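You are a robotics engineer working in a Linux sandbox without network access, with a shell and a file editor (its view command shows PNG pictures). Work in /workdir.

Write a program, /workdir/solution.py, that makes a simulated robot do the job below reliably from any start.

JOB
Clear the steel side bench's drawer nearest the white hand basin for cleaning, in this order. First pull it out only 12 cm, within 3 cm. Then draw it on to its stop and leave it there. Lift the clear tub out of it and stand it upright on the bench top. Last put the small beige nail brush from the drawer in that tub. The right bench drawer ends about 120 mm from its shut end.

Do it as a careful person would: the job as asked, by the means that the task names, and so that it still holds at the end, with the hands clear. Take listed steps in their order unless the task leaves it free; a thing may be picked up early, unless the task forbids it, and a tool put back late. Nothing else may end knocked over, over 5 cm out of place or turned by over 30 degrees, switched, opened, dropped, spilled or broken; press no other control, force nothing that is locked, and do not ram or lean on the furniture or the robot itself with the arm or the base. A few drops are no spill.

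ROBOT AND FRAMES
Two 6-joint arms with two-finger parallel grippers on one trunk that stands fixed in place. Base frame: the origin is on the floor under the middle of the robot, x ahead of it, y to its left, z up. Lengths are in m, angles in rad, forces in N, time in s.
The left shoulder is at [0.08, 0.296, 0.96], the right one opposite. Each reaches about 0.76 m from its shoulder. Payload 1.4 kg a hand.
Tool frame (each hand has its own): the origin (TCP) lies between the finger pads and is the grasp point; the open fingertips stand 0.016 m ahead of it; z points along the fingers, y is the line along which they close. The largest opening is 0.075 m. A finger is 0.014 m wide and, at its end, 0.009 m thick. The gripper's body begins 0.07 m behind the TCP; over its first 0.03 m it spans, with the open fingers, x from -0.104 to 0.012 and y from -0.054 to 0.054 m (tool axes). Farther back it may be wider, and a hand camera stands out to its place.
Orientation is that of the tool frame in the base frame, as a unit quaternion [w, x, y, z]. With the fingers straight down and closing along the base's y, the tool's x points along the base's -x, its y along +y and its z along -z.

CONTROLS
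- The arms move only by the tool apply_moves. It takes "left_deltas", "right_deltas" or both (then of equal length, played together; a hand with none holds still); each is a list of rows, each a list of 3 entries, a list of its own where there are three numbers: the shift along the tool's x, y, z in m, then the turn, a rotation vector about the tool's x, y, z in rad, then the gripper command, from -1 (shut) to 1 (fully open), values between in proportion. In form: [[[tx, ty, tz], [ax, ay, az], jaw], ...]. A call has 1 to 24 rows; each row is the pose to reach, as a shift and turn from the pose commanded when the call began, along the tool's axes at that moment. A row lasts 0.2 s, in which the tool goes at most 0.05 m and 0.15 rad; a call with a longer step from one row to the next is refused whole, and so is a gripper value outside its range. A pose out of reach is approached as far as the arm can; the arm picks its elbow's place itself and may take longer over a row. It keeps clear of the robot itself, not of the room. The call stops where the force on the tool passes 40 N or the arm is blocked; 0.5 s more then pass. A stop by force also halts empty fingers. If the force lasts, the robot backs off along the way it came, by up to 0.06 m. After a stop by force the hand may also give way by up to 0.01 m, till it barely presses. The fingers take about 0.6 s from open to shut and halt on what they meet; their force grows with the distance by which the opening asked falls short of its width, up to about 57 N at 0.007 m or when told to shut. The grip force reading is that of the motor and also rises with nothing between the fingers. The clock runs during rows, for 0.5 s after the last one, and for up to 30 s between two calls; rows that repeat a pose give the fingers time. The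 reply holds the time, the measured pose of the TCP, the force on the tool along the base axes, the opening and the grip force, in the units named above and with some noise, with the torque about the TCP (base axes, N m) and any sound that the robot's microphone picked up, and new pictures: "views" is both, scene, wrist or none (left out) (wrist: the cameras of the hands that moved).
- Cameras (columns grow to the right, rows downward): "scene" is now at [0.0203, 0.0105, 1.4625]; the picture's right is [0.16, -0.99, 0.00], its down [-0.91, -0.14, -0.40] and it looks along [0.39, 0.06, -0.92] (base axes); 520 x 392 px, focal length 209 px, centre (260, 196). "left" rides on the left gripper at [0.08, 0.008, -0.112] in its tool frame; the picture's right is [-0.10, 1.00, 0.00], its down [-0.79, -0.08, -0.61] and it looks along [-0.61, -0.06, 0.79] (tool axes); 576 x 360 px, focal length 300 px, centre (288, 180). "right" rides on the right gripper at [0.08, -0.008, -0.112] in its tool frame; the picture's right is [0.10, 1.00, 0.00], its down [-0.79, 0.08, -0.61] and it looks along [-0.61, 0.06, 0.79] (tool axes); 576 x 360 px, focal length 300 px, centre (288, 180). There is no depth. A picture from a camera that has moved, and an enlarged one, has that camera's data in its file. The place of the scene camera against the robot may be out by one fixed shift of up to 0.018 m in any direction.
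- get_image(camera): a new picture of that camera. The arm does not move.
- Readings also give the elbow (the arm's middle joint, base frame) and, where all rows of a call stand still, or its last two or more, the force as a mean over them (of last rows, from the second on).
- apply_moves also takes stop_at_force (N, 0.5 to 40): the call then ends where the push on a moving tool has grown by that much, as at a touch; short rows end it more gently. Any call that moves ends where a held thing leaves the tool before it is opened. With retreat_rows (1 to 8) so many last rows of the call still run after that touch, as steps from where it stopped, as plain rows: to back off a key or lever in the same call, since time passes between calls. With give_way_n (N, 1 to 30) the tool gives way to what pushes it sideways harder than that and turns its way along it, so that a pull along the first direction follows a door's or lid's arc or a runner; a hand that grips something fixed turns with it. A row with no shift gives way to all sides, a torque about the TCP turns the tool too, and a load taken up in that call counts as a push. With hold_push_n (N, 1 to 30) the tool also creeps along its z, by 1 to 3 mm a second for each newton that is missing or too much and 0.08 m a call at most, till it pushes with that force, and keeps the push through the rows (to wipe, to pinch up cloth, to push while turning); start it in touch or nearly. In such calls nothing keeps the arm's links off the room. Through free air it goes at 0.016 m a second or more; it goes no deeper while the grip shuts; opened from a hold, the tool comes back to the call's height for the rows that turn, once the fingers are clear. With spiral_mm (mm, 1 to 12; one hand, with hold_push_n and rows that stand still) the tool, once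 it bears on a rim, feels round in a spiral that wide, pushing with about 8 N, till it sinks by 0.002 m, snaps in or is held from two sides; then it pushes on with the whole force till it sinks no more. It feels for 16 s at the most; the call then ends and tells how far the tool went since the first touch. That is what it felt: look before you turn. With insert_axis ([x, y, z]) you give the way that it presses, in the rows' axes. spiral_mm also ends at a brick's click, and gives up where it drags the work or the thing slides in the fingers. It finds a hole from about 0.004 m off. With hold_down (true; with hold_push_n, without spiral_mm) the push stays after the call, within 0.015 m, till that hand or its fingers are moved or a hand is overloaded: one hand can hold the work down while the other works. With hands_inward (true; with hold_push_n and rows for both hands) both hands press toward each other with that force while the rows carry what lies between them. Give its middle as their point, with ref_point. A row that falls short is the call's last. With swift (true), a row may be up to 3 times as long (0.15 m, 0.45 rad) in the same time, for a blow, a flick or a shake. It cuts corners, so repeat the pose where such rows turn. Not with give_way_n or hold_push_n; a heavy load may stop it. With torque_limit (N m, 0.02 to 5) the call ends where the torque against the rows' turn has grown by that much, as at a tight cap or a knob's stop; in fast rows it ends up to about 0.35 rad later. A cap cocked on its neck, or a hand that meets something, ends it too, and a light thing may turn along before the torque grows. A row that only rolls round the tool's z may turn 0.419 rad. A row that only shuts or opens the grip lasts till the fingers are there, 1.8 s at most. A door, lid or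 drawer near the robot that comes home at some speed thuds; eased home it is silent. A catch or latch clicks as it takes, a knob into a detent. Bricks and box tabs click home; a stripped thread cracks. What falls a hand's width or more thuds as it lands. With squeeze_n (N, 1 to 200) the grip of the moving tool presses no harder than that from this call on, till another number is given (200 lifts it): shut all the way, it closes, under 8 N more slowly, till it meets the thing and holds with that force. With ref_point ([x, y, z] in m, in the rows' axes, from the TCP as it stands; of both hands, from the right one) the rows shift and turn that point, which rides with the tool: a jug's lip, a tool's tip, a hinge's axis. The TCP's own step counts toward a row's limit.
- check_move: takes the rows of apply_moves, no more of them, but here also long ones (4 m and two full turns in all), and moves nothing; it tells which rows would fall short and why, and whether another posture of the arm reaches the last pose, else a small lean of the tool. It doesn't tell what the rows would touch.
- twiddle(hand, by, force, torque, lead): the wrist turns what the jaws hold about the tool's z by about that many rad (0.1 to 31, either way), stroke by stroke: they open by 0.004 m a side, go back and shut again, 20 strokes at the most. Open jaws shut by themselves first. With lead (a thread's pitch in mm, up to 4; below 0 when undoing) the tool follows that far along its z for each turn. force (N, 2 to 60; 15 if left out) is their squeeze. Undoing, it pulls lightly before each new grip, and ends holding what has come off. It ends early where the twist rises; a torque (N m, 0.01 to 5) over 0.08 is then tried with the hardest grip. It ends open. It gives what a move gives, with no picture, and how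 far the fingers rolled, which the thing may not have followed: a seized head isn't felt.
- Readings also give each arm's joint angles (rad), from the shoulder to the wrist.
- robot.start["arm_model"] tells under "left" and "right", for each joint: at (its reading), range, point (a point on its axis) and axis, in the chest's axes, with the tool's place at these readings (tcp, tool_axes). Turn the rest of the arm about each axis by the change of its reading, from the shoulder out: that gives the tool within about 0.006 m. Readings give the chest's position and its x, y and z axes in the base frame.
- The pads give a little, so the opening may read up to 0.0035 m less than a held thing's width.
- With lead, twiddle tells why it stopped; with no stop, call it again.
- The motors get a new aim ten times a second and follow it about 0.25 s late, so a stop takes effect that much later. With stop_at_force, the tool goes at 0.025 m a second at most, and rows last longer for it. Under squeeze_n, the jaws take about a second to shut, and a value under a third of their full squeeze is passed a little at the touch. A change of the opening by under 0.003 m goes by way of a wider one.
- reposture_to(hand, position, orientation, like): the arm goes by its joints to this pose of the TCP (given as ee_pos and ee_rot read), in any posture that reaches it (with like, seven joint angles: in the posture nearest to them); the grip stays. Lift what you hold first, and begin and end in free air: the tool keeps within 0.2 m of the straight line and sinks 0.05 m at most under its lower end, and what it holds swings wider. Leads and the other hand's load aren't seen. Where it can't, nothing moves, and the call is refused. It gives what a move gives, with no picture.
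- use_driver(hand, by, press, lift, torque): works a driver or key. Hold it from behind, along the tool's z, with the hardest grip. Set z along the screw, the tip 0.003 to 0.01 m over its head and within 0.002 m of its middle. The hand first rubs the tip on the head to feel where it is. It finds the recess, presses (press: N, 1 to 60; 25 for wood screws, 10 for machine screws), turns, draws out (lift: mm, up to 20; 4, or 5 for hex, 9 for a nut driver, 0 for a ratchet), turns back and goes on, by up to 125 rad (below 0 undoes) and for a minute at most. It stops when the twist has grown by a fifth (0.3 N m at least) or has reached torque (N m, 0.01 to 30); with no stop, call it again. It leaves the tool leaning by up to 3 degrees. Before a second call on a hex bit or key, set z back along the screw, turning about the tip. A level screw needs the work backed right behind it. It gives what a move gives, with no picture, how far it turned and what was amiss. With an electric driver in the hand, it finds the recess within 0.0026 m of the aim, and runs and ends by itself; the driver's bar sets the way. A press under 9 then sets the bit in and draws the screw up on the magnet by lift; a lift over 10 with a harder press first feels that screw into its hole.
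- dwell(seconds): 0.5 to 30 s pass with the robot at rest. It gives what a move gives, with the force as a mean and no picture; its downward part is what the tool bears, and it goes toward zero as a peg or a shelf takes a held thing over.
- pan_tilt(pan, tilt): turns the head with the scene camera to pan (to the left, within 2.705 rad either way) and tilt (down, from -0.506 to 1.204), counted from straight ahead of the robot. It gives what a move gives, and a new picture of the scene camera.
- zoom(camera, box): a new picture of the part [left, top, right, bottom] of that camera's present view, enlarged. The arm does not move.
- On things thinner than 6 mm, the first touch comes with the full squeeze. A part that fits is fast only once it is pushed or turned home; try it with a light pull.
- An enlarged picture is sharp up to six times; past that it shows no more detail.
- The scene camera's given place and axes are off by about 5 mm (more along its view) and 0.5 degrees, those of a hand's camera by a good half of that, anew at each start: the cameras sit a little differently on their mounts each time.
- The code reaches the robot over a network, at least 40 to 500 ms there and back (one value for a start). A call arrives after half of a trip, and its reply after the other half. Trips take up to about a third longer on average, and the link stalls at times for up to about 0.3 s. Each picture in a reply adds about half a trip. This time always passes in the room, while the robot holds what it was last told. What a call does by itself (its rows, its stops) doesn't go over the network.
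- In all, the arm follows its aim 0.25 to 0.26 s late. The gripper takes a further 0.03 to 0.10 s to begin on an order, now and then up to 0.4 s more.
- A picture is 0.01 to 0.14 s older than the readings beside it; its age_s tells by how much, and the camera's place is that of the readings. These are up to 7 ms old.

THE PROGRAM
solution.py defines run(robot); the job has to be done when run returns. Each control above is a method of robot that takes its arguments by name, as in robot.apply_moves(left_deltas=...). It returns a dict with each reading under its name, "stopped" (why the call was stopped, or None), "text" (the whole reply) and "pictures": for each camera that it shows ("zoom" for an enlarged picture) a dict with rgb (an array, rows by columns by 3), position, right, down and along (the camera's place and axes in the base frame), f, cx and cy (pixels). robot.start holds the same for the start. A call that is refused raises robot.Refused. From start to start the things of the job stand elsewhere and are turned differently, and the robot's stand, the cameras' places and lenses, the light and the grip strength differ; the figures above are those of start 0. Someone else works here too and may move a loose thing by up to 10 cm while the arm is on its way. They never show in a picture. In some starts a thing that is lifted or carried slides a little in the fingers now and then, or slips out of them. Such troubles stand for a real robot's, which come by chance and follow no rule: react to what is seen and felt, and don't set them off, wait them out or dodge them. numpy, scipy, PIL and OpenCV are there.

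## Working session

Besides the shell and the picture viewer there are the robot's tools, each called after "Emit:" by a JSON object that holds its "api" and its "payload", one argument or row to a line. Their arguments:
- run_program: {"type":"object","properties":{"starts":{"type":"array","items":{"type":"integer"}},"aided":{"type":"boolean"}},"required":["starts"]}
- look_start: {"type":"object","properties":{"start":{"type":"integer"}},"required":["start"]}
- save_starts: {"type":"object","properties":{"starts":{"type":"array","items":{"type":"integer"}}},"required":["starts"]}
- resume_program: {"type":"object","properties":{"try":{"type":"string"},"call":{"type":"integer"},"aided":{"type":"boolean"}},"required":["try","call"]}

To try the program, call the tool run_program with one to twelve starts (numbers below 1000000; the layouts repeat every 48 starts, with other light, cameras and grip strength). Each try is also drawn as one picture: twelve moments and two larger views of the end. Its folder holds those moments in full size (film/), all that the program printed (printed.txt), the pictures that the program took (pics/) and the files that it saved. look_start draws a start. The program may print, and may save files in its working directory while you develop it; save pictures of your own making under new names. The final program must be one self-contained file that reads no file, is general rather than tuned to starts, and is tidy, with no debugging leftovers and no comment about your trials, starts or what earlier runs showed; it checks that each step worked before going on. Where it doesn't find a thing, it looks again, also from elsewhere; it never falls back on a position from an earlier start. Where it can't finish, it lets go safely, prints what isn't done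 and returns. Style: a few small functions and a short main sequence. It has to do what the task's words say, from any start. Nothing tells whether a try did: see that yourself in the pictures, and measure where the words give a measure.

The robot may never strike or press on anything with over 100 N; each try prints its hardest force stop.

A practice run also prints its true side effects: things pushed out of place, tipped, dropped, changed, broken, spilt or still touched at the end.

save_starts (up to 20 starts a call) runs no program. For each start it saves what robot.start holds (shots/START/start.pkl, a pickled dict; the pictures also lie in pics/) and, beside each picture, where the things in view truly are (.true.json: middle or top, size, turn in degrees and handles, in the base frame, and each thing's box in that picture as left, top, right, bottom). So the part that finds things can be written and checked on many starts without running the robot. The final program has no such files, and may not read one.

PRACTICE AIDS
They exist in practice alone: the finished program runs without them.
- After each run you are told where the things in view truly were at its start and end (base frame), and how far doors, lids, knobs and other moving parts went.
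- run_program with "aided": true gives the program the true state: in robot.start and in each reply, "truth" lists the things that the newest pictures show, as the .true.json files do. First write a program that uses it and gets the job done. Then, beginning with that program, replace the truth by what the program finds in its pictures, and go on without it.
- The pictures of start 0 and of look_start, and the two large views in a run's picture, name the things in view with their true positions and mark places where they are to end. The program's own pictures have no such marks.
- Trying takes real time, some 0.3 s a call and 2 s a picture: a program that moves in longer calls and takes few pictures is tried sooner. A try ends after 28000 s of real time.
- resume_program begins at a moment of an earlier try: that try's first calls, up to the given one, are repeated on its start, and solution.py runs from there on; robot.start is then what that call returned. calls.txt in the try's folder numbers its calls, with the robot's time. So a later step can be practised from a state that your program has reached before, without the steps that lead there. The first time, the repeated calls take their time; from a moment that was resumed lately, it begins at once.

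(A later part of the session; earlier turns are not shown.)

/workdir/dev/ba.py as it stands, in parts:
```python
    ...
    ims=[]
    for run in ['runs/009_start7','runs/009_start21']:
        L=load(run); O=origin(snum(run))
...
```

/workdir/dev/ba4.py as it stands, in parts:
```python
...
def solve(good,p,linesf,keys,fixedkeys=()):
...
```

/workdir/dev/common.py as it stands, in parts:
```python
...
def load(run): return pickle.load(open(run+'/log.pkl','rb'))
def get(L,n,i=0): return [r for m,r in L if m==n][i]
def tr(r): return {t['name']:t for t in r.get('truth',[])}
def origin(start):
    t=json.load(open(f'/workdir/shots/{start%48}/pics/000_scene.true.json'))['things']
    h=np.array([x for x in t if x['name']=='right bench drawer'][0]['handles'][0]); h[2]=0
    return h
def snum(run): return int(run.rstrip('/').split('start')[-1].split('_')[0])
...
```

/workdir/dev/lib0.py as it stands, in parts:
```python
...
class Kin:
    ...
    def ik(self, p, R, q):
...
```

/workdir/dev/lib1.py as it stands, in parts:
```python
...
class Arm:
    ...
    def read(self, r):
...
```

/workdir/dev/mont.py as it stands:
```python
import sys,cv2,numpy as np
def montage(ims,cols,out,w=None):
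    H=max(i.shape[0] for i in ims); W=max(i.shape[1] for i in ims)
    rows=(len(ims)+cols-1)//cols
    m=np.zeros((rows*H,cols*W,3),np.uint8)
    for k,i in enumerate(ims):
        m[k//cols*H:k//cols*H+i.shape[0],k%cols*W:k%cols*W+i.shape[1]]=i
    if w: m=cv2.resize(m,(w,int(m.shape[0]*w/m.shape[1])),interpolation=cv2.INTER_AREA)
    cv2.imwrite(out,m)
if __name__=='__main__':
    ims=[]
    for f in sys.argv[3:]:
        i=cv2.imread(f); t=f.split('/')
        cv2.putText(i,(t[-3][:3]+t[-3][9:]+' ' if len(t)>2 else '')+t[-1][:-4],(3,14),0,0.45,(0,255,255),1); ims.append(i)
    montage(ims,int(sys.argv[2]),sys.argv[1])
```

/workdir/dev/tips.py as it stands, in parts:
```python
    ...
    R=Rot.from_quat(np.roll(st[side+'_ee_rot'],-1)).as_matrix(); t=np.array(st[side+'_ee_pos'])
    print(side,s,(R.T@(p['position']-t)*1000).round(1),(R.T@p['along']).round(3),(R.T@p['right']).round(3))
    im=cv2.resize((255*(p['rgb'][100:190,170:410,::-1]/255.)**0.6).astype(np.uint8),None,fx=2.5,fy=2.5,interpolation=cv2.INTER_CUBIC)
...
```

View /workdir/view/a.png

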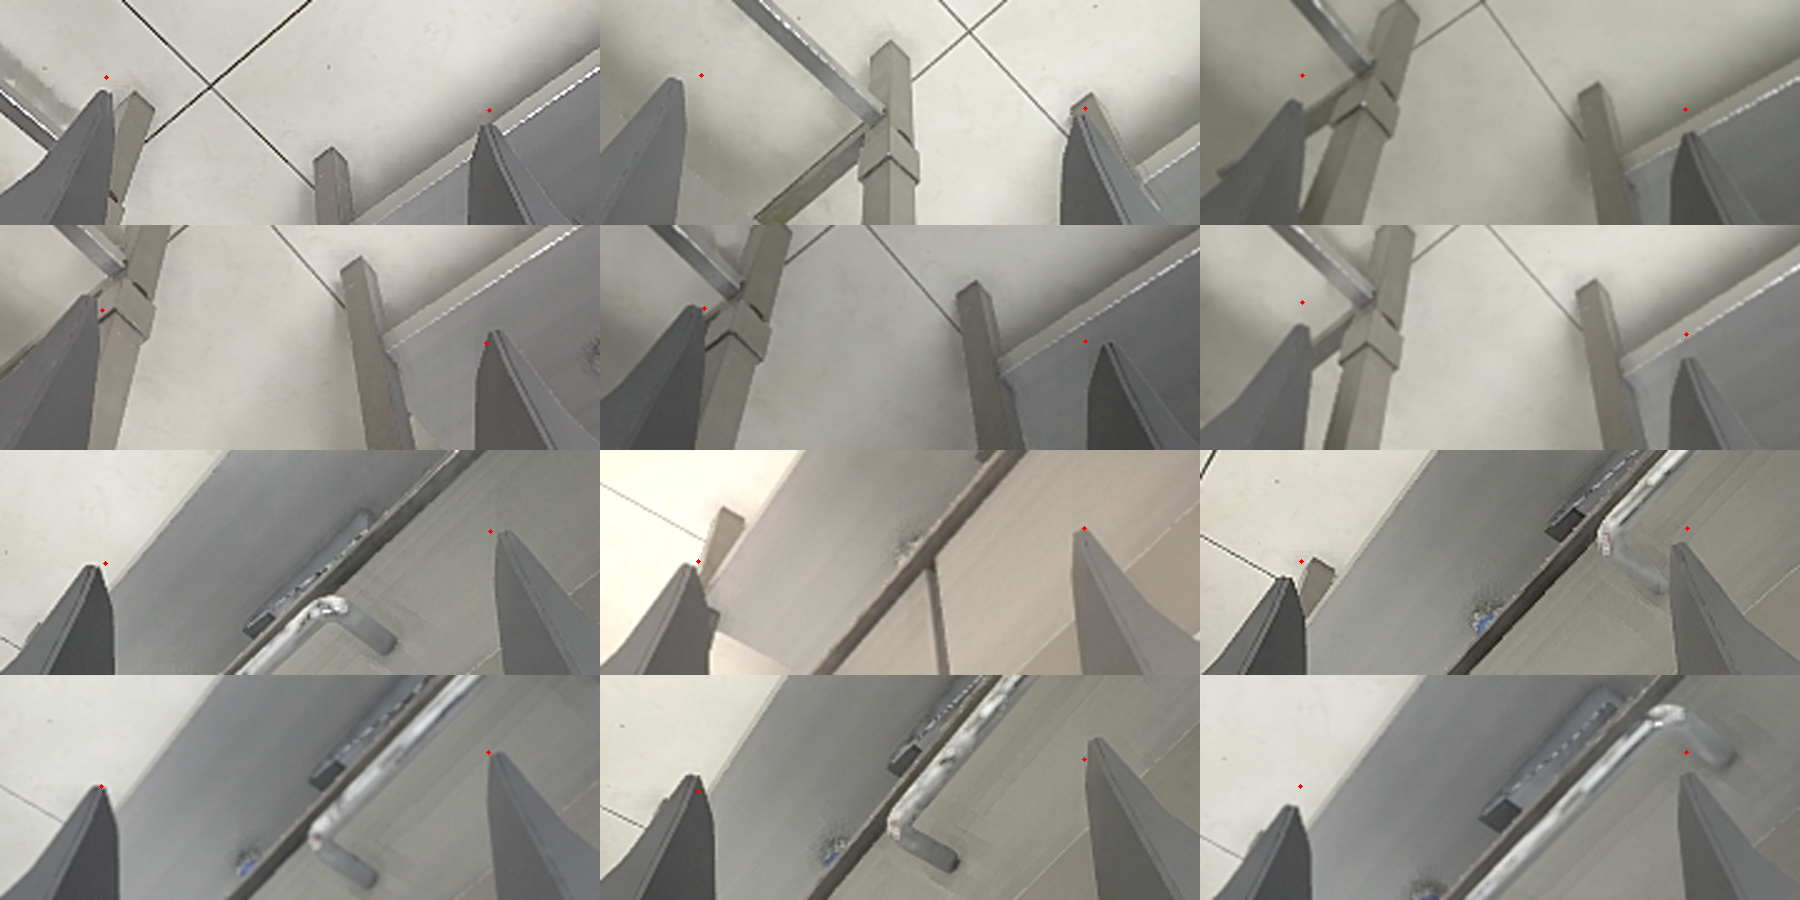

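```bash
cd /workdir; mkdir -p src; cat > src/a_base.py <<'E'
"""Open the side bench's right drawer in two pulls, stand its tub on the bench, put its nail brush in the tub.

Places are given in the bench's frame: u along its front to the right, v into it, z up from the floor,
with the origin under the handle of the shut drawer. Every picture is first matched to the bench's
edges, which corrects the camera's pose and, for a hand's camera, the pose that the arm reports.
"""
import cv2
import numpy as np
from scipy.spatial.transform import Rotation

U, V, UP = np.eye(3)

TOP, APRON, EDGE, END = 0.860, 0.821, 0.012, 0.239
HANDLE, FLOOR, WALL, PANEL = 0.750, 0.681, 0.784, 0.802
FIRST_PULL, TRAVEL = 0.12, 0.36
TUB = np.array([0.088, 0.081])
TUB_HEIGHT, TUB_CORNER, FLANGE, DRAFT = 0.100, 0.032, 0.014, 0.010
BRUSH = np.array([0.0475, 0.018])
BRUSH_HEIGHT = 0.034


class Failed(Exception):
    """A step that could not be completed."""


# ---------------------------------------------------------------- geometry

def norm(x):
    return np.linalg.norm(x, axis=-1)


def unit(x):
    return x / np.maximum(norm(x), 1e-9)[..., None]


def dot(a, b):
    return (a * b).sum(-1)


def turn(vector):
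    vector = np.asarray(vector, float)
    return Rotation.from_rotvec(vector.reshape(-1, 3)).as_matrix().reshape(vector.shape + (3,))


def turn_of(matrix):
    return Rotation.from_matrix(matrix.reshape(-1, 3, 3)).as_rotvec().reshape(matrix.shape[:-1])


def about(axis, angle):
    return turn(np.multiply.outer(angle, axis))


def apply(matrix, vector):
    return (matrix @ np.asarray(vector)[..., None])[..., 0]


def stack(*columns):
    return np.stack(np.broadcast_arrays(*columns), -1)


def grid(*axes):
    return np.stack(np.meshgrid(*axes, indexing="ij"), -1).reshape(-1, len(axes))


def wrap(angle, period=2 * np.pi):
    return (angle + period / 2) % period - period / 2


def outline(half, corner, count):
    """Points and outward normals round a rectangle with rounded corners."""
    quarter = [(half[0], y, 0.0) for y in np.linspace(0, half[1] - corner, count)[:-1]]
    for angle in np.linspace(0, np.pi / 2, count):
        quarter.append((*(half - corner + corner * np.array([np.cos(angle), np.sin(angle)])), angle))
    quarter += [(x, half[1], np.pi / 2) for x in np.linspace(half[0] - corner, 0, count)[1:]]
    x, y, angle = np.array(quarter).T
    flips = grid([1, -1], [1, -1], [0])[:, None]
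    return (stack(x, y, 0) * flips).reshape(-1, 3), (stack(np.cos(angle), np.sin(angle), 0) * flips).reshape(-1, 3)


# ---------------------------------------------------------------- pictures and the bench's edges

class View:
    """A picture with its camera's place and axes."""

    def __init__(self, picture, origin=np.zeros(3), axes=np.eye(3)):
        self.rgb = np.ascontiguousarray(picture["rgb"])
        self.focal, self.centre = picture["f"], np.array([picture["cx"], picture["cy"]]) - 0.5
        self.place = (np.array(picture["position"]) - origin) @ axes
        self.axes = axes.T @ Rotation.from_matrix(stack(picture["right"], picture["down"], picture["along"])).as_matrix()
        self.seen = np.ones(self.rgb.shape[:2], np.uint8)

    def pixel(self, points):
        local = (points - self.place) @ self.axes
        return self.centre + self.focal * local[..., :2] / np.maximum(local[..., 2:], 1e-3)

    def ray(self, pixels):
        flat = (pixels - self.centre) / self.focal
        return unit(stack(flat[..., 0], flat[..., 1], 1.0) @ self.axes.T)

    def hide(self, centres, radii):
        """Marks what lies behind these balls as unseen."""
        depths = (centres - self.place) @ self.axes[:, 2]
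        for pixel, radius, depth in zip(self.pixel(centres), radii, depths):
            if depth > 0.03:
                cv2.circle(self.seen, pixel.astype(int).tolist(), int(self.focal * radius / depth), 0, -1)

    def segments(self, shortest):
        """The rays through both ends of each straight edge, and the edges' lengths in pixels."""
        grey = cv2.createCLAHE(3.0, (4, 4)).apply(cv2.cvtColor(self.rgb, cv2.COLOR_RGB2GRAY))
        found = cv2.createLineSegmentDetector().detect(grey)[0]
        ends = np.zeros((0, 2, 2)) if found is None else found.reshape(-1, 2, 2).astype(float)
        lengths = norm(ends[:, 0] - ends[:, 1])
        column, row = np.clip(ends.mean(1), 0, np.array(grey.shape[::-1]) - 1).astype(int).T
        keep = (lengths > shortest) & (self.seen[row, column] > 0)
        return self.ray(ends[keep]), lengths[keep]

    def plan(self, low, high, z, cell):
        """The picture redrawn on the level plane at z: cell centres, colours, and which cells were seen."""
        u, v = np.meshgrid(np.arange(low[0], high[0], cell), np.arange(low[1], high[1], cell))
        points = stack(u, v, z)
        pixels = self.pixel(points).astype(np.float32)
        blur = 0.4 * cell * self.focal / norm(points.mean((0, 1)) - self.place)
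        colours = cv2.remap(cv2.GaussianBlur(self.rgb, (0, 0), max(blur, 0.4)), pixels, None, cv2.INTER_LINEAR)
        return points, colours.astype(np.float32), cv2.remap(self.seen, pixels, None, cv2.INTER_NEAREST) > 0


def bench_edges():
    return np.array([
        [(-0.9, EDGE, TOP), (END, EDGE, TOP)], [(-0.9, 0.040, TOP + 0.001), (0.206, 0.040, TOP + 0.001)],
        [(-0.9, EDGE, APRON), (END, EDGE, APRON)], [(END, EDGE, TOP), (END, 0.62, TOP)],
        [(0.206, 0.040, TOP + 0.001), (0.206, 0.62, TOP + 0.001)], [(END - 0.004, 0.018, 0.2), (END - 0.004, 0.018, TOP)],
        [(-0.6, 0.037, 0.663), (-0.2, 0.037, 0.663)], [(-0.205, 0.037, 0.663), (-0.205, 0.037, PANEL)]])


def drawer_edges(out):
    face, back = 0.037 - out, 0.049 - out
    edges = [[(-0.2, face, 0.663), (0.2, face, 0.663)], [(-0.198, face, 0.663), (-0.198, face, PANEL)]]
    if out > 0.05:
        edges += [[(-0.2, v, PANEL), (0.2, v, PANEL)] for v in (face, back)]
        edges += [[(u, back, z), (u, 0.08, z)] for u, z in ((-0.185, WALL), (0.185, WALL), (0.177, 0.682), (-0.185, 0.674))]
    return np.array(edges)


def all_edges(out):
    return bench_edges() if out is None else np.concatenate([bench_edges(), drawer_edges(out)])


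def agreement(rays, edges, places, slack):
    """How well each segment lies on each edge, seen from each camera place: (places, edges, segments), 0 to 1."""
    first, last = (unit(edges[:, end] - places[:, None]).astype(np.float32) for end in (0, 1))
    rays = rays.astype(np.float32)
    normals, middles = unit(np.cross(first, last)), rays.mean(1).T
    within = (np.cross(normals, first) @ middles > 0) & (np.cross(last, normals) @ middles > 0)
    off = np.maximum(np.abs(normals @ rays[:, 0].T), np.abs(normals @ rays[:, 1].T))
    return within * np.maximum(0, 1 - (off / np.float32(slack)) ** 2)


def support(rays, lengths, edges, places, slack):
    """How much of the edges the picture shows from each camera place."""
    square = np.abs(unit(np.cross(rays[:, 0], rays[:, 1]))).min(1) < 0.04
    parts = np.array_split(places, 1 + len(places) // 500)
    covered = np.concatenate([agreement(rays[square], edges, part, slack) @ lengths[square] for part in parts])
    return np.sqrt(covered).sum(1)


def squarest(rays, lengths, turns):
    """Of these turns of the camera, the one that makes most segments run along the frame's axes."""
    off = np.abs(unit(np.cross(rays[:, 0], rays[:, 1])) @ np.swapaxes(turn(turns), 1, 2))
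    off = np.minimum(np.minimum(off[..., 0], off[..., 1]), off[..., 2])
    return turns[(np.maximum(0, 1 - (off / 0.025) ** 2) @ lengths).argmax()]


class Correction:
    """Running estimate of a camera's error: small turns about given axes, then a shift."""

    def __init__(self, spread, drift):
        self.error, self.covariance, self.drift = np.zeros(len(spread)), np.diag(np.square(spread)), np.square(drift)

    @staticmethod
    def lever(axes, pivots, point):
        """The shift of a point and the turn that each part of the error causes."""
        return np.block([[np.cross(axes, point - pivots).T, np.eye(3)], [axes.T, np.zeros((3, 3))]])

    def register(self, view, axes, pivots, edges):
        """Matches the view to the edges, moves its camera accordingly and returns how well they match."""
        lever = self.lever(axes, pivots, view.place)
        rays, lengths = view.segments(25)
        self.covariance += np.diag(self.drift)
        prior, match = np.linalg.inv(self.covariance), 0.0
        if len(rays) >= 6:
            error, spread = self._square_up(rays, lengths, lever, prior)
            error = self._slide(error, spread, rays, lengths, lever, view, edges)
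            for _ in range(5):
                error, spread = self._refine(error, rays, lengths, lever, prior, view, edges)
            self.error, self.covariance = error, spread
            shift, twist = np.split(lever @ error, 2)
            match = support(rays @ turn(twist).T, lengths, edges, (view.place + shift)[None], 2.5 / view.focal)[0]
        view.place, view.axes = view.place + lever[:3] @ self.error, turn(lever[3:] @ self.error) @ view.axes
        return match

    def _square_up(self, rays, lengths, lever, prior):
        spread = lever[3:] @ self.covariance @ lever[3:].T
        steps = grid(*[np.linspace(-2.8, 2.8, 15)] * 3) @ np.linalg.cholesky(spread).T
        twist = squarest(rays, lengths, lever[3:] @ self.error + steps)
        error = self.error + self.covariance @ lever[3:].T @ np.linalg.solve(spread, twist - lever[3:] @ self.error)
        for _ in range(4):
            error, spread = self._refine(error, rays, lengths, lever, prior)
        return error, spread

    @staticmethod
    def _slide(error, spread, rays, lengths, lever, view, edges):
        inverse = np.linalg.inv(lever[:3] @ spread @ lever[:3].T)
        steps = grid(*[np.linspace(-3, 3, 17)] * 3)
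        steps = steps[norm(steps) < 3.3]
        shifts = steps @ np.linalg.cholesky(np.linalg.inv(inverse)).T
        shift, twist = np.split(lever @ error, 2)
        score = support(rays @ turn(twist).T, lengths, edges, view.place + shift + shifts, 3.5 / view.focal)
        return error + spread @ lever[:3].T @ inverse @ shifts[(score - 1.5 * dot(steps, steps)).argmax()]

    def _refine(self, error, rays, lengths, lever, prior, view=None, edges=None):
        shift, twist = np.split(lever @ error, 2)
        rays = rays @ turn(twist).T
        normals = unit(np.cross(rays[:, 0], rays[:, 1]))
        along = np.eye(3)[np.abs(normals).argmin(1)]
        off = dot(normals, along)
        slope = np.cross(normals, along) @ lever[3:]
        weight = (lengths / 100 / 0.008) ** 2 / (1 + (off / 0.008) ** 2) ** 2
        if edges is not None:
            fit = agreement(rays, edges, (view.place + shift)[None], 4 / view.focal)[0]
            edge, segment = np.nonzero((fit > 0) & (fit == fit.max(0)))
            toward, direction = edges[edge, 0] - view.place - shift, unit(edges[edge, 1] - edges[edge, 0])
            across, middle = np.cross(toward, direction), unit(rays[segment].mean(1))
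            range_ = norm(across) / norm(np.cross(middle, direction))
            off = np.r_[off, dot(unit(across), middle) * range_]
            slope = np.r_[slope, np.c_[unit(across), np.cross(middle, unit(across)) * range_[:, None]] @ lever]
            share = fit[edge, segment] * lengths[segment]
            weight = np.r_[weight, share / (60 + np.bincount(edge, share, len(edges))[edge]) / 0.0015 ** 2]
        spread = np.linalg.inv(prior + slope.T @ (slope * weight[:, None]))
        return error - spread @ (slope.T @ (weight * off) + prior @ (error - self.error)), spread


def bench_in(view):
    """The bench frame's origin and axes in the view's frame, and how well the picture supports them."""
    rays, lengths = view.segments(15)
    if len(rays) < 6:
        return None, None, 0.0
    yaw = squarest(rays, lengths, stack(0, 0, np.radians(np.arange(0, 90, 0.5))))[2]
    best = None, None, 0.0
    for axes in about(UP, -yaw + np.arange(4) * np.pi / 2):
        places = grid(np.arange(-1.1, 0.4, 0.008), np.arange(-0.9, -0.25, 0.008), [view.place[2]])
        places = places[unit(HANDLE * UP - places) @ (view.axes[:, 2] @ axes) > 0.7]
        if len(places):
            score = support(rays @ axes, lengths, all_edges(0.0), places, 0.012)
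            if score.max() > best[2]:
                best = view.place - axes @ places[score.argmax()], axes, score.max()
    return best
E
cat > dev/t1.py <<'E'
import sys,pickle,json,time,glob; sys.path.insert(0,'/workdir/dev')
exec(open('/workdir/src/a_base.py').read())
import common as C
def test(name,pic,s):
    t=time.process_time(); o,ax,sc=bench_in(View(pic))
    e=(o-C.origin(s))@C.BR*1000
    return f"{name}:{e[0]:.0f},{e[1]:.0f},{np.degrees(np.arctan2(ax[1,0],ax[0,0]))+45:.1f} sc{sc:.0f}"
t=time.time()
print(' | '.join(test(s,pickle.load(open(f'shots/{s}/start.pkl','rb'))['pictures']['scene'],s) for s in range(48)),time.time()-t)
for n,c in (('head','scene'),('z3','zoom')):
  print(' | '.join(test(C.snum(r),C.get(C.load(r),n)['pictures'][c],C.snum(r)) for r in glob.glob('runs/007*')))
E
export OPENBLAS_NUM_THREADS=1; python3 dev/t1.py
```

```text
0:-5,-1,-0.0 sc69 | 1:-8,2,0.5 sc87 | 2:-2,-10,-0.0 sc95 | 3:7,2,-0.0 sc67 | 4:-33,-13,-0.0 sc60 | 5:-27,-6,-0.0 sc62 | 6:-7,-3,-0.0 sc87 | 7:-3,-13,-0.5 sc88 | 8:2,0,-0.0 sc77 | 9:-8,-11,-1.0 sc71 | 10:16,-11,-0.0 sc92 | 11:-1,4,-0.0 sc65 | 12:-9,-16,-0.0 sc69 | 13:-39,-16,0.5 sc77 | 14:0,-2,-0.0 sc82 | 15:-10,4,-0.0 sc98 | 16:-26,-4,-0.0 sc80 | 17:0,7,-0.0 sc77 | 18:-6,-1,-0.0 sc95 | 19:6,15,0.5 sc87 | 20:-9,-1,0.5 sc84 | 21:1,-0,0.5 sc97 | 22:-9,-3,-0.0 sc68 | 23:-8,-7,-0.5 sc89 | 24:-4,1,-0.0 sc91 | 25:1,-2,-0.0 sc65 | 26:12,-3,-0.0 sc67 | 27:0,-4,-0.0 sc79 | 28:6,-2,0.5 sc90 | 29:-1,-4,-0.0 sc76 | 30:-3,1,0.5 sc71 | 31:-8,-2,-0.0 sc76 | 32:-5,5,-0.0 sc88 | 33:-8,-5,-0.5 sc88 | 34:-20,-21,-0.5 sc68 | 35:14,6,-0.5 sc73 | 36:-5,-10,0.5 sc74 | 37:-4,-13,-0.0 sc77 | 38:2,6,-0.0 sc84 | 39:3,-8,-0.5 sc81 | 40:3,-11,-0.0 sc75 | 41:-7,-9,-0.0 sc87 | 42:-1,-2,-0.0 sc66 | 43:-3,2,-0.5 sc81 | 44:4,9,-0.5 sc72 | 45:-0,-7,-0.0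 sc78 | 46:-5,8,0.5 sc85 | 47:-16,-4,0.5 sc80 112.26953721046448
42:-4,-1,-0.0 sc69 | 36:-16,-14,0.5 sc72 | 26:4,-9,-0.0 sc61 | 14:2,3,-0.0 sc89 | 19:1,7,0.5 sc76 | 2:2,-7,-0.0 sc90 | 3:10,1,-0.0 sc70 | 4:-32,-13,-0.0 sc72 | 20:-10,1,-0.0 sc85 | 5:-18,2,-0.0 sc64 | 44:12,13,-0.5 sc67 | 21:1,-9,0.5 sc89
42:4,-1,-0.0 sc136 | 36:-8,-14,0.5 sc147 | 26:12,-9,-0.0 sc146 | 14:2,-5,-0.0 sc145 | 19:1,7,0.5 sc151 | 2:-2,-12,0.5 sc155 | 3:10,1,-0.0 sc148 | 4:-24,-13,-0.0 sc132 | 20:-10,1,-0.0 sc156 | 5:-18,-6,-0.0 sc138 | 44:12,13,-0.5 sc148 | 21:1,-9,0.5 sc161
```

```bash
cd /workdir; cat > src/b_chain.py <<'E'


# ---------------------------------------------------------------- kinematics

class Chain:
    """One arm's six joints, in the bench's frame: a turret, three pitch joints, the wrist's yaw and its roll."""

    def __init__(self, model, chest, axes):
        self.live = [i for i, axis in enumerate(model["axis"]) if any(axis)]
        self.at, self.limits = np.array(model["at"])[self.live], np.array(model["range"])[self.live]
        self.axes = unit(np.array(model["axis"])[self.live]) @ axes
        self.pivots = chest + np.array(model["point"])[self.live] @ axes
        self.tcp = chest + np.array(model["tcp"]) @ axes
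        self.tool = axes.T @ Rotation.from_matrix(np.array(model["tool_axes"]).T).as_matrix()
        side, ahead = self.axes[1], np.cross(self.axes[1], UP)
        wrist = self.pivots[5] + self.axes[5] * dot(self.pivots[4] - self.pivots[5], self.axes[5])
        self.wrist = self.tool.T @ (wrist - self.tcp)
        self.shoulder = np.array([dot(self.pivots[1] - self.pivots[0], ahead), self.pivots[1, 2]])
        self.links = norm(np.cross(np.diff([*self.pivots[1:4], wrist], axis=0), side))
        self.signs = np.sign([self.axes[0, 2], 1, 1, 1, dot(np.cross(self.axes[4], self.tool[:, 2]), side),
                              dot(self.axes[5], self.tool[:, 2])])
        self.zero = self._angles(self.tcp, self.tool)[0]

    def forward(self, joints):
        """The tool's place and axes, then each joint's axis and pivot."""
        rotation, shift, axes, pivots = np.eye(3), np.zeros(3), [], []
        for i, (axis, pivot) in enumerate(zip(self.axes, self.pivots)):
            axes.append(rotation @ axis)
            pivots.append(rotation @ pivot + shift)
            step = about(axis, joints[..., i] - self.at[i])
            shift, rotation = shift + apply(rotation, pivot - step @ pivot), rotation @ step
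        return rotation @ self.tcp + shift, rotation @ self.tool, axes, pivots

    def inverse(self, place, axes):
        """The joint angles for these poses, the reach to spare in metres, and points along the arm."""
        angles, spare, bones = self._angles(place, axes)
        middle = self.limits.mean(1)
        return middle + wrap(self.at + self.signs * (angles - self.zero) - middle), spare, bones

    def _angles(self, place, axes):
        upper, fore, hand = self.links
        wrist = place + axes @ self.wrist
        ahead = unit((wrist - self.pivots[0]) * [1, 1, 0])
        side, fingers = np.cross(UP, ahead), axes[..., 2]
        yaw = np.arcsin(np.clip(dot(fingers, side), -1, 1))
        link = unit(fingers - np.sin(yaw)[..., None] * side)
        level = np.cos(yaw)[..., None] * side - np.sin(yaw)[..., None] * link
        shoulder = self.pivots[0] * [1, 1, 0] + self.shoulder[0] * ahead + self.shoulder[1] * UP
        chord = wrist - hand * link - shoulder
        span = norm(chord)
        bend = np.arccos(np.clip((span ** 2 - upper ** 2 - fore ** 2) / (2 * upper * fore), -1, 1))
        lift = np.arctan2(dot(chord, ahead), chord[..., 2]) - np.arctan2(fore * np.sin(bend), upper + fore * np.cos(bend))
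        pitch = np.arctan2(dot(link, ahead), link[..., 2]) - lift - bend
        roll = np.arctan2(dot(axes[..., 0], level), dot(axes[..., 1], level))
        elbow = shoulder + upper * (np.sin(lift)[..., None] * ahead + np.cos(lift)[..., None] * UP)
        bones = np.stack([wrist, *(elbow + part * (shoulder + chord - elbow) for part in (1, 0.75, 0.5, 0.25, 0))], -2)
        return stack(np.arctan2(ahead[..., 1], ahead[..., 0]), lift, bend, pitch, yaw, roll), upper + fore - span, bones
E
cat > dev/t2.py <<'E'
import sys,pickle,json,time,glob; sys.path.insert(0,'/workdir/dev')
exec(open('/workdir/src/a_base.py').read()+open('/workdir/src/b_chain.py').read())
import common as C
from mont import montage
def quat(q): return Rotation.from_quat(np.roll(q,-1)).as_matrix()
VIEWS=[]
for run in sorted(glob.glob('runs/009*')+glob.glob('runs/007*')):
    L=C.load(run); st=C.get(L,'start'); O=C.origin(C.snum(run))
    o,ax,sc=bench_in(View(C.get(L,'z3')['pictures']['zoom']))
    ch={s:Chain(st['arm_model'][s],(np.array(st['chest position'])-o)@ax,ax) for s in ('left','right')}
    cor={s:Correction(np.r_[np.radians([0.7,1.5,1.5,3.5,2,4]),[0.010]*3],np.r_[np.radians([0.15]*6),[0.002]*3]) for s in ch}
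    head=Correction(np.r_[np.radians([0.6]*3),[0.012]*3],np.r_[np.radians([0.2]*3),[0.003]*3])
    T=C.tr(C.get(L,'head2')); s=T['right bench drawer']['now']
    tub=np.r_[((np.array(T['clear tub']['centre'])-O)@C.BR)[:2],np.radians(T['clear tub']['yaw']+45)]
    br=np.r_[((np.array(T['nail brush']['centre'])-O)@C.BR)[:2],np.radians(T['nail brush']['yaw']+45)]
    out=[]; ik=[]
    for n,r in L:
        if n not in('z3','pre','pre2','shut','v','zd','zb'): continue
        cam=list(r['pictures'])[0]; v=View(r['pictures'][cam],o,ax); edges=all_edges(0 if n in('z3','pre','pre2','shut') else s)
        if cam=='zoom': m=head.register(v,np.eye(3),np.tile(v.place,(3,1)),edges); out.append(f'{n}:{m:.0f}')
        else:
            c=ch[cam]; q=np.array(r[cam+'_joint angles'])[c.live]; p=(np.array(r[cam+'_ee_pos'])-o)@ax; R=ax.T@quat(r[cam+'_ee_rot'])
            _,_,A,P=c.forward(q); A,P=np.array(A),np.array(P); ik.append(np.abs(c.inverse(p,R)[0]-q).max())
            lv=Correction.lever(A,P,p); e0=cor[cam].error.copy()
            m=cor[cam].register(v,A,P,edges); d=lv@(cor[cam].error-e0)
            out.append(f'{n[0]}{cam[0]}:{m:.0f}/{1000*norm(d[:3]):.0f}')
            if n=='shut': out.append('TCP '+str(((p+lv[:3]@cor[cam].error-[0,0,0.75])*1000).round()))
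        if n in('v','zd'): VIEWS.append((run,cam,v,tub,br))
    print(run[5:],'ik %.3f'%max(ik),*out)
pickle.dump([(a,b,v.__dict__,c,d) for a,b,v,c,d in VIEWS],open('dev/views.pkl','wb'))
E
export OPENBLAS_NUM_THREADS=1; time python3 dev/t2.py
```

```text
007_start14 ik 0.002 z3:96 pr:55/23 pr:44/2 sr:48/2 TCP [-3.  9. -3.] zd:157 zb:107
007_start19 ik 0.002 z3:102 pr:59/14 pr:45/2 sr:47/3 TCP [13. -7. -0.] zd:151 zb:134
007_start2 ik 0.003 z3:95 pr:61/5 pr:49/2 sr:48/1 TCP [3. 6. 5.] zd:150 zb:102
007_start20 ik 0.003 z3:98 pr:56/24 pr:56/3 sr:51/2 TCP [-7. -9.  0.] zd:163 zb:122
007_start21 ik 0.006 z3:119 pr:59/17 pr:54/2 sr:44/6 TCP [ 4. -1.  5.] zd:140 zb:114
007_start26 ik 0.006 z3:96 pr:64/27 pr:53/1 sr:42/5 TCP [-2. -3.  0.] zd:158 zb:98
007_start3 ik 0.003 z3:108 pr:59/7 pr:44/3 sr:42/5 TCP [ 2. -6.  8.] zd:161 zb:128
007_start36 ik 0.006 z3:90 pr:62/4 pr:57/2 sr:47/1 TCP [9. 4. 8.] zd:150 zb:123
007_start4 ik 0.002 z3:109 pr:63/14 pr:46/2 sr:42/1 TCP [34. -1.  7.] zd:160 zb:125
007_start42 ik 0.004 z3:94 pr:54/22 pr:49/3 sr:47/4 TCP [-8. -2. -4.] zd:142 zb:133
007_start44 ik 0.002 z3:105 pr:59/19 pr:39/2 sr:31/3 TCP [-23.  -5.   8.] zd:157 zb:157
007_start5 ik 0.003 z3:102 pr:56/20 pr:50/2 sr:35/1 TCP [4. 6. 2.] zd:152 zb:130
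009_start14 ik 0.004 z3:88 pr:53/23 pr:40/1 sr:48/2 TCP [-3. 10. -3.] zd:157 zb:113 vr:61/5 vr:110/11 vr:91/2 vr:117/3 vr:123/2 vr:97/2 vr:143/3 vr:117/3 vr:111/2 vr:128/4 vr:102/4 vr:101/5 vr:111/3 vr:106/4 vl:89/3 vl:102/3 vl:137/2 vl:132/3 vl:78/2 vl:103/1 vl:97/2 vl:76/3 vl:79/5 vl:91/6 vl:92/2 vl:95/1 vl:50/1 vl:110/3
009_start21 ik 0.009 z3:120 pr:58/17 pr:53/1 sr:40/6 TCP [4. 0. 5.] zd:147 zb:102 vr:125/15 vr:138/9 vr:109/3 vr:131/7 vr:105/2 vr:123/8 vr:65/3 vr:115/5 vr:95/4 vr:161/2 vr:123/2 vr:92/2 vr:108/4 vr:114/6 vl:59/21 vl:50/4 vl:34/7 vl:6/4 vl:11/4 vl:48/5 vl:46/4 vl:62/4 vl:47/6 vl:110/8 vl:93/2 vl:98/7 vl:110/4 vl:77/6
009_start26 ik 0.011 z3:88 pr:63/26 pr:55/1 sr:42/5 TCP [-3. -3.  0.] zd:157 zb:113 vr:95/12 vr:96/7 vr:88/4 vr:80/4 vr:98/7 vr:107/3 vr:112/4 vr:76/4 vr:98/4 vr:101/3 vr:130/3 vr:75/4 vr:102/8 vr:138/2 vl:67/15 vl:90/9 vl:132/3 vl:99/3 vl:86/2 vl:87/7 vl:141/2 vl:103/4 vl:98/4 vl:97/2 vl:84/2 vl:79/7 vl:101/3 vl:78/4
009_start7 ik 0.005 z3:114 pr:61/15 pr:58/2 sr:47/1 TCP [ -3. -13.   9.] zd:155 zb:100 vr:94/8 vr:81/3 vr:119/4 vr:85/6 vr:116/3 vr:108/2 vr:119/7 vr:84/6 vr:107/8 vr:76/3 vr:73/5 vr:102/3 vr:99/3 vr:74/5 vl:122/11 vl:93/4 vl:121/1 vl:102/1 vl:82/4 vl:122/3 vl:125/7 vl:133/3 vl:106/3 vl:129/3 vl:34/4 vl:79/2 vl:85/2 vl:57/2
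real	1m20.870s
user	1m15.483s
sys	0m2.102s
```

```bash
cd /workdir; cat > dev/t3.py <<'E'
import sys,pickle; sys.path.insert(0,'/workdir/dev')
exec(open('/workdir/src/a_base.py').read())
from mont import montage
VS=[]
for a,b,d,c,e in pickle.load(open('dev/views.pkl','rb')):
    v=View.__new__(View); v.__dict__=d; VS.append((a,b,v,c,e))
def wire(v,edges,im=None,col=(0,0,255)):
    if im is None: im=(255*(v.rgb[:,:,::-1]/255.)**0.75).astype(np.uint8).copy()
    for a,b in edges:
        P=np.linspace(a,b,int(norm(a-b)/0.008)+2); P=P[(P-v.place)@v.axes[:,2]>0.03]
        for x,y in v.pixel(P):
            if abs(x)<2000 and abs(y)<2000: cv2.circle(im,(int(round(x)),int(round(y))),1,col,-1)
    return im
if __name__=='__main__':
    ims=[wire(v,all_edges(0.36)) for r,c,v,t,b in VS if r=='runs/009_start21' and c=='left'][:3]
    for sel in ('zoom','hand'):
        acc=0;n=0;acb=0;nb=0
        for r,c,v,t,b in VS:
            if (c=='zoom')!=(sel=='zoom') or (r=='runs/009_start21' and c=='left'): continue
            def patch(t,z,h):
                a,bb=np.meshgrid(np.arange(-h,h,h/180),np.arange(-h,h,h/180)); P=stack(a,bb,0)@about(UP,t[2]).T+[t[0],t[1],z]
                px=v.pixel(P).astype(np.float32); ok=(px[...,0]>0)&(px[...,0]<519)&(px[...,1]>0)&(px[...,1]<(390 if c=='zoom' else 140))
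                im=cv2.remap(v.rgb,px,None,cv2.INTER_LINEAR).astype(float)
                return im*ok[...,None],ok[...,None]*1.0
            i,o=patch(t,0.781,0.12); acc=acc+i; n=n+o
            i,o=patch(b,0.715,0.06); acb=acb+i; nb=nb+o
        for A,N,h in ((acc,n,0.12),(acb,nb,0.06)):
            m=A/np.maximum(N,1); 
            if h>0.1: m=(m-70)*3
            m=np.clip(m,0,255).astype(np.uint8)[:,:,::-1].copy()
            if h>0.1:
              for hh,cr in ((TUB,TUB_CORNER),(TUB-FLANGE,TUB_CORNER-FLANGE)):
                for p in outline(hh,cr,5)[0]: cv2.circle(m,(int(180+p[0]*180/h),int(180+p[1]*180/h)),1,(0,0,255),-1)
            else:
                for p in outline(BRUSH,0.01,5)[0]: cv2.circle(m,(int(180+p[0]*180/h),int(180+p[1]*180/h)),1,(0,0,255),-1)
            ims.append(m)
    montage([np.hstack(ims[:3]),np.hstack(ims[3:])],1,'view/a.png')
E
python3 dev/t3.py
```

```text
(no output)
```

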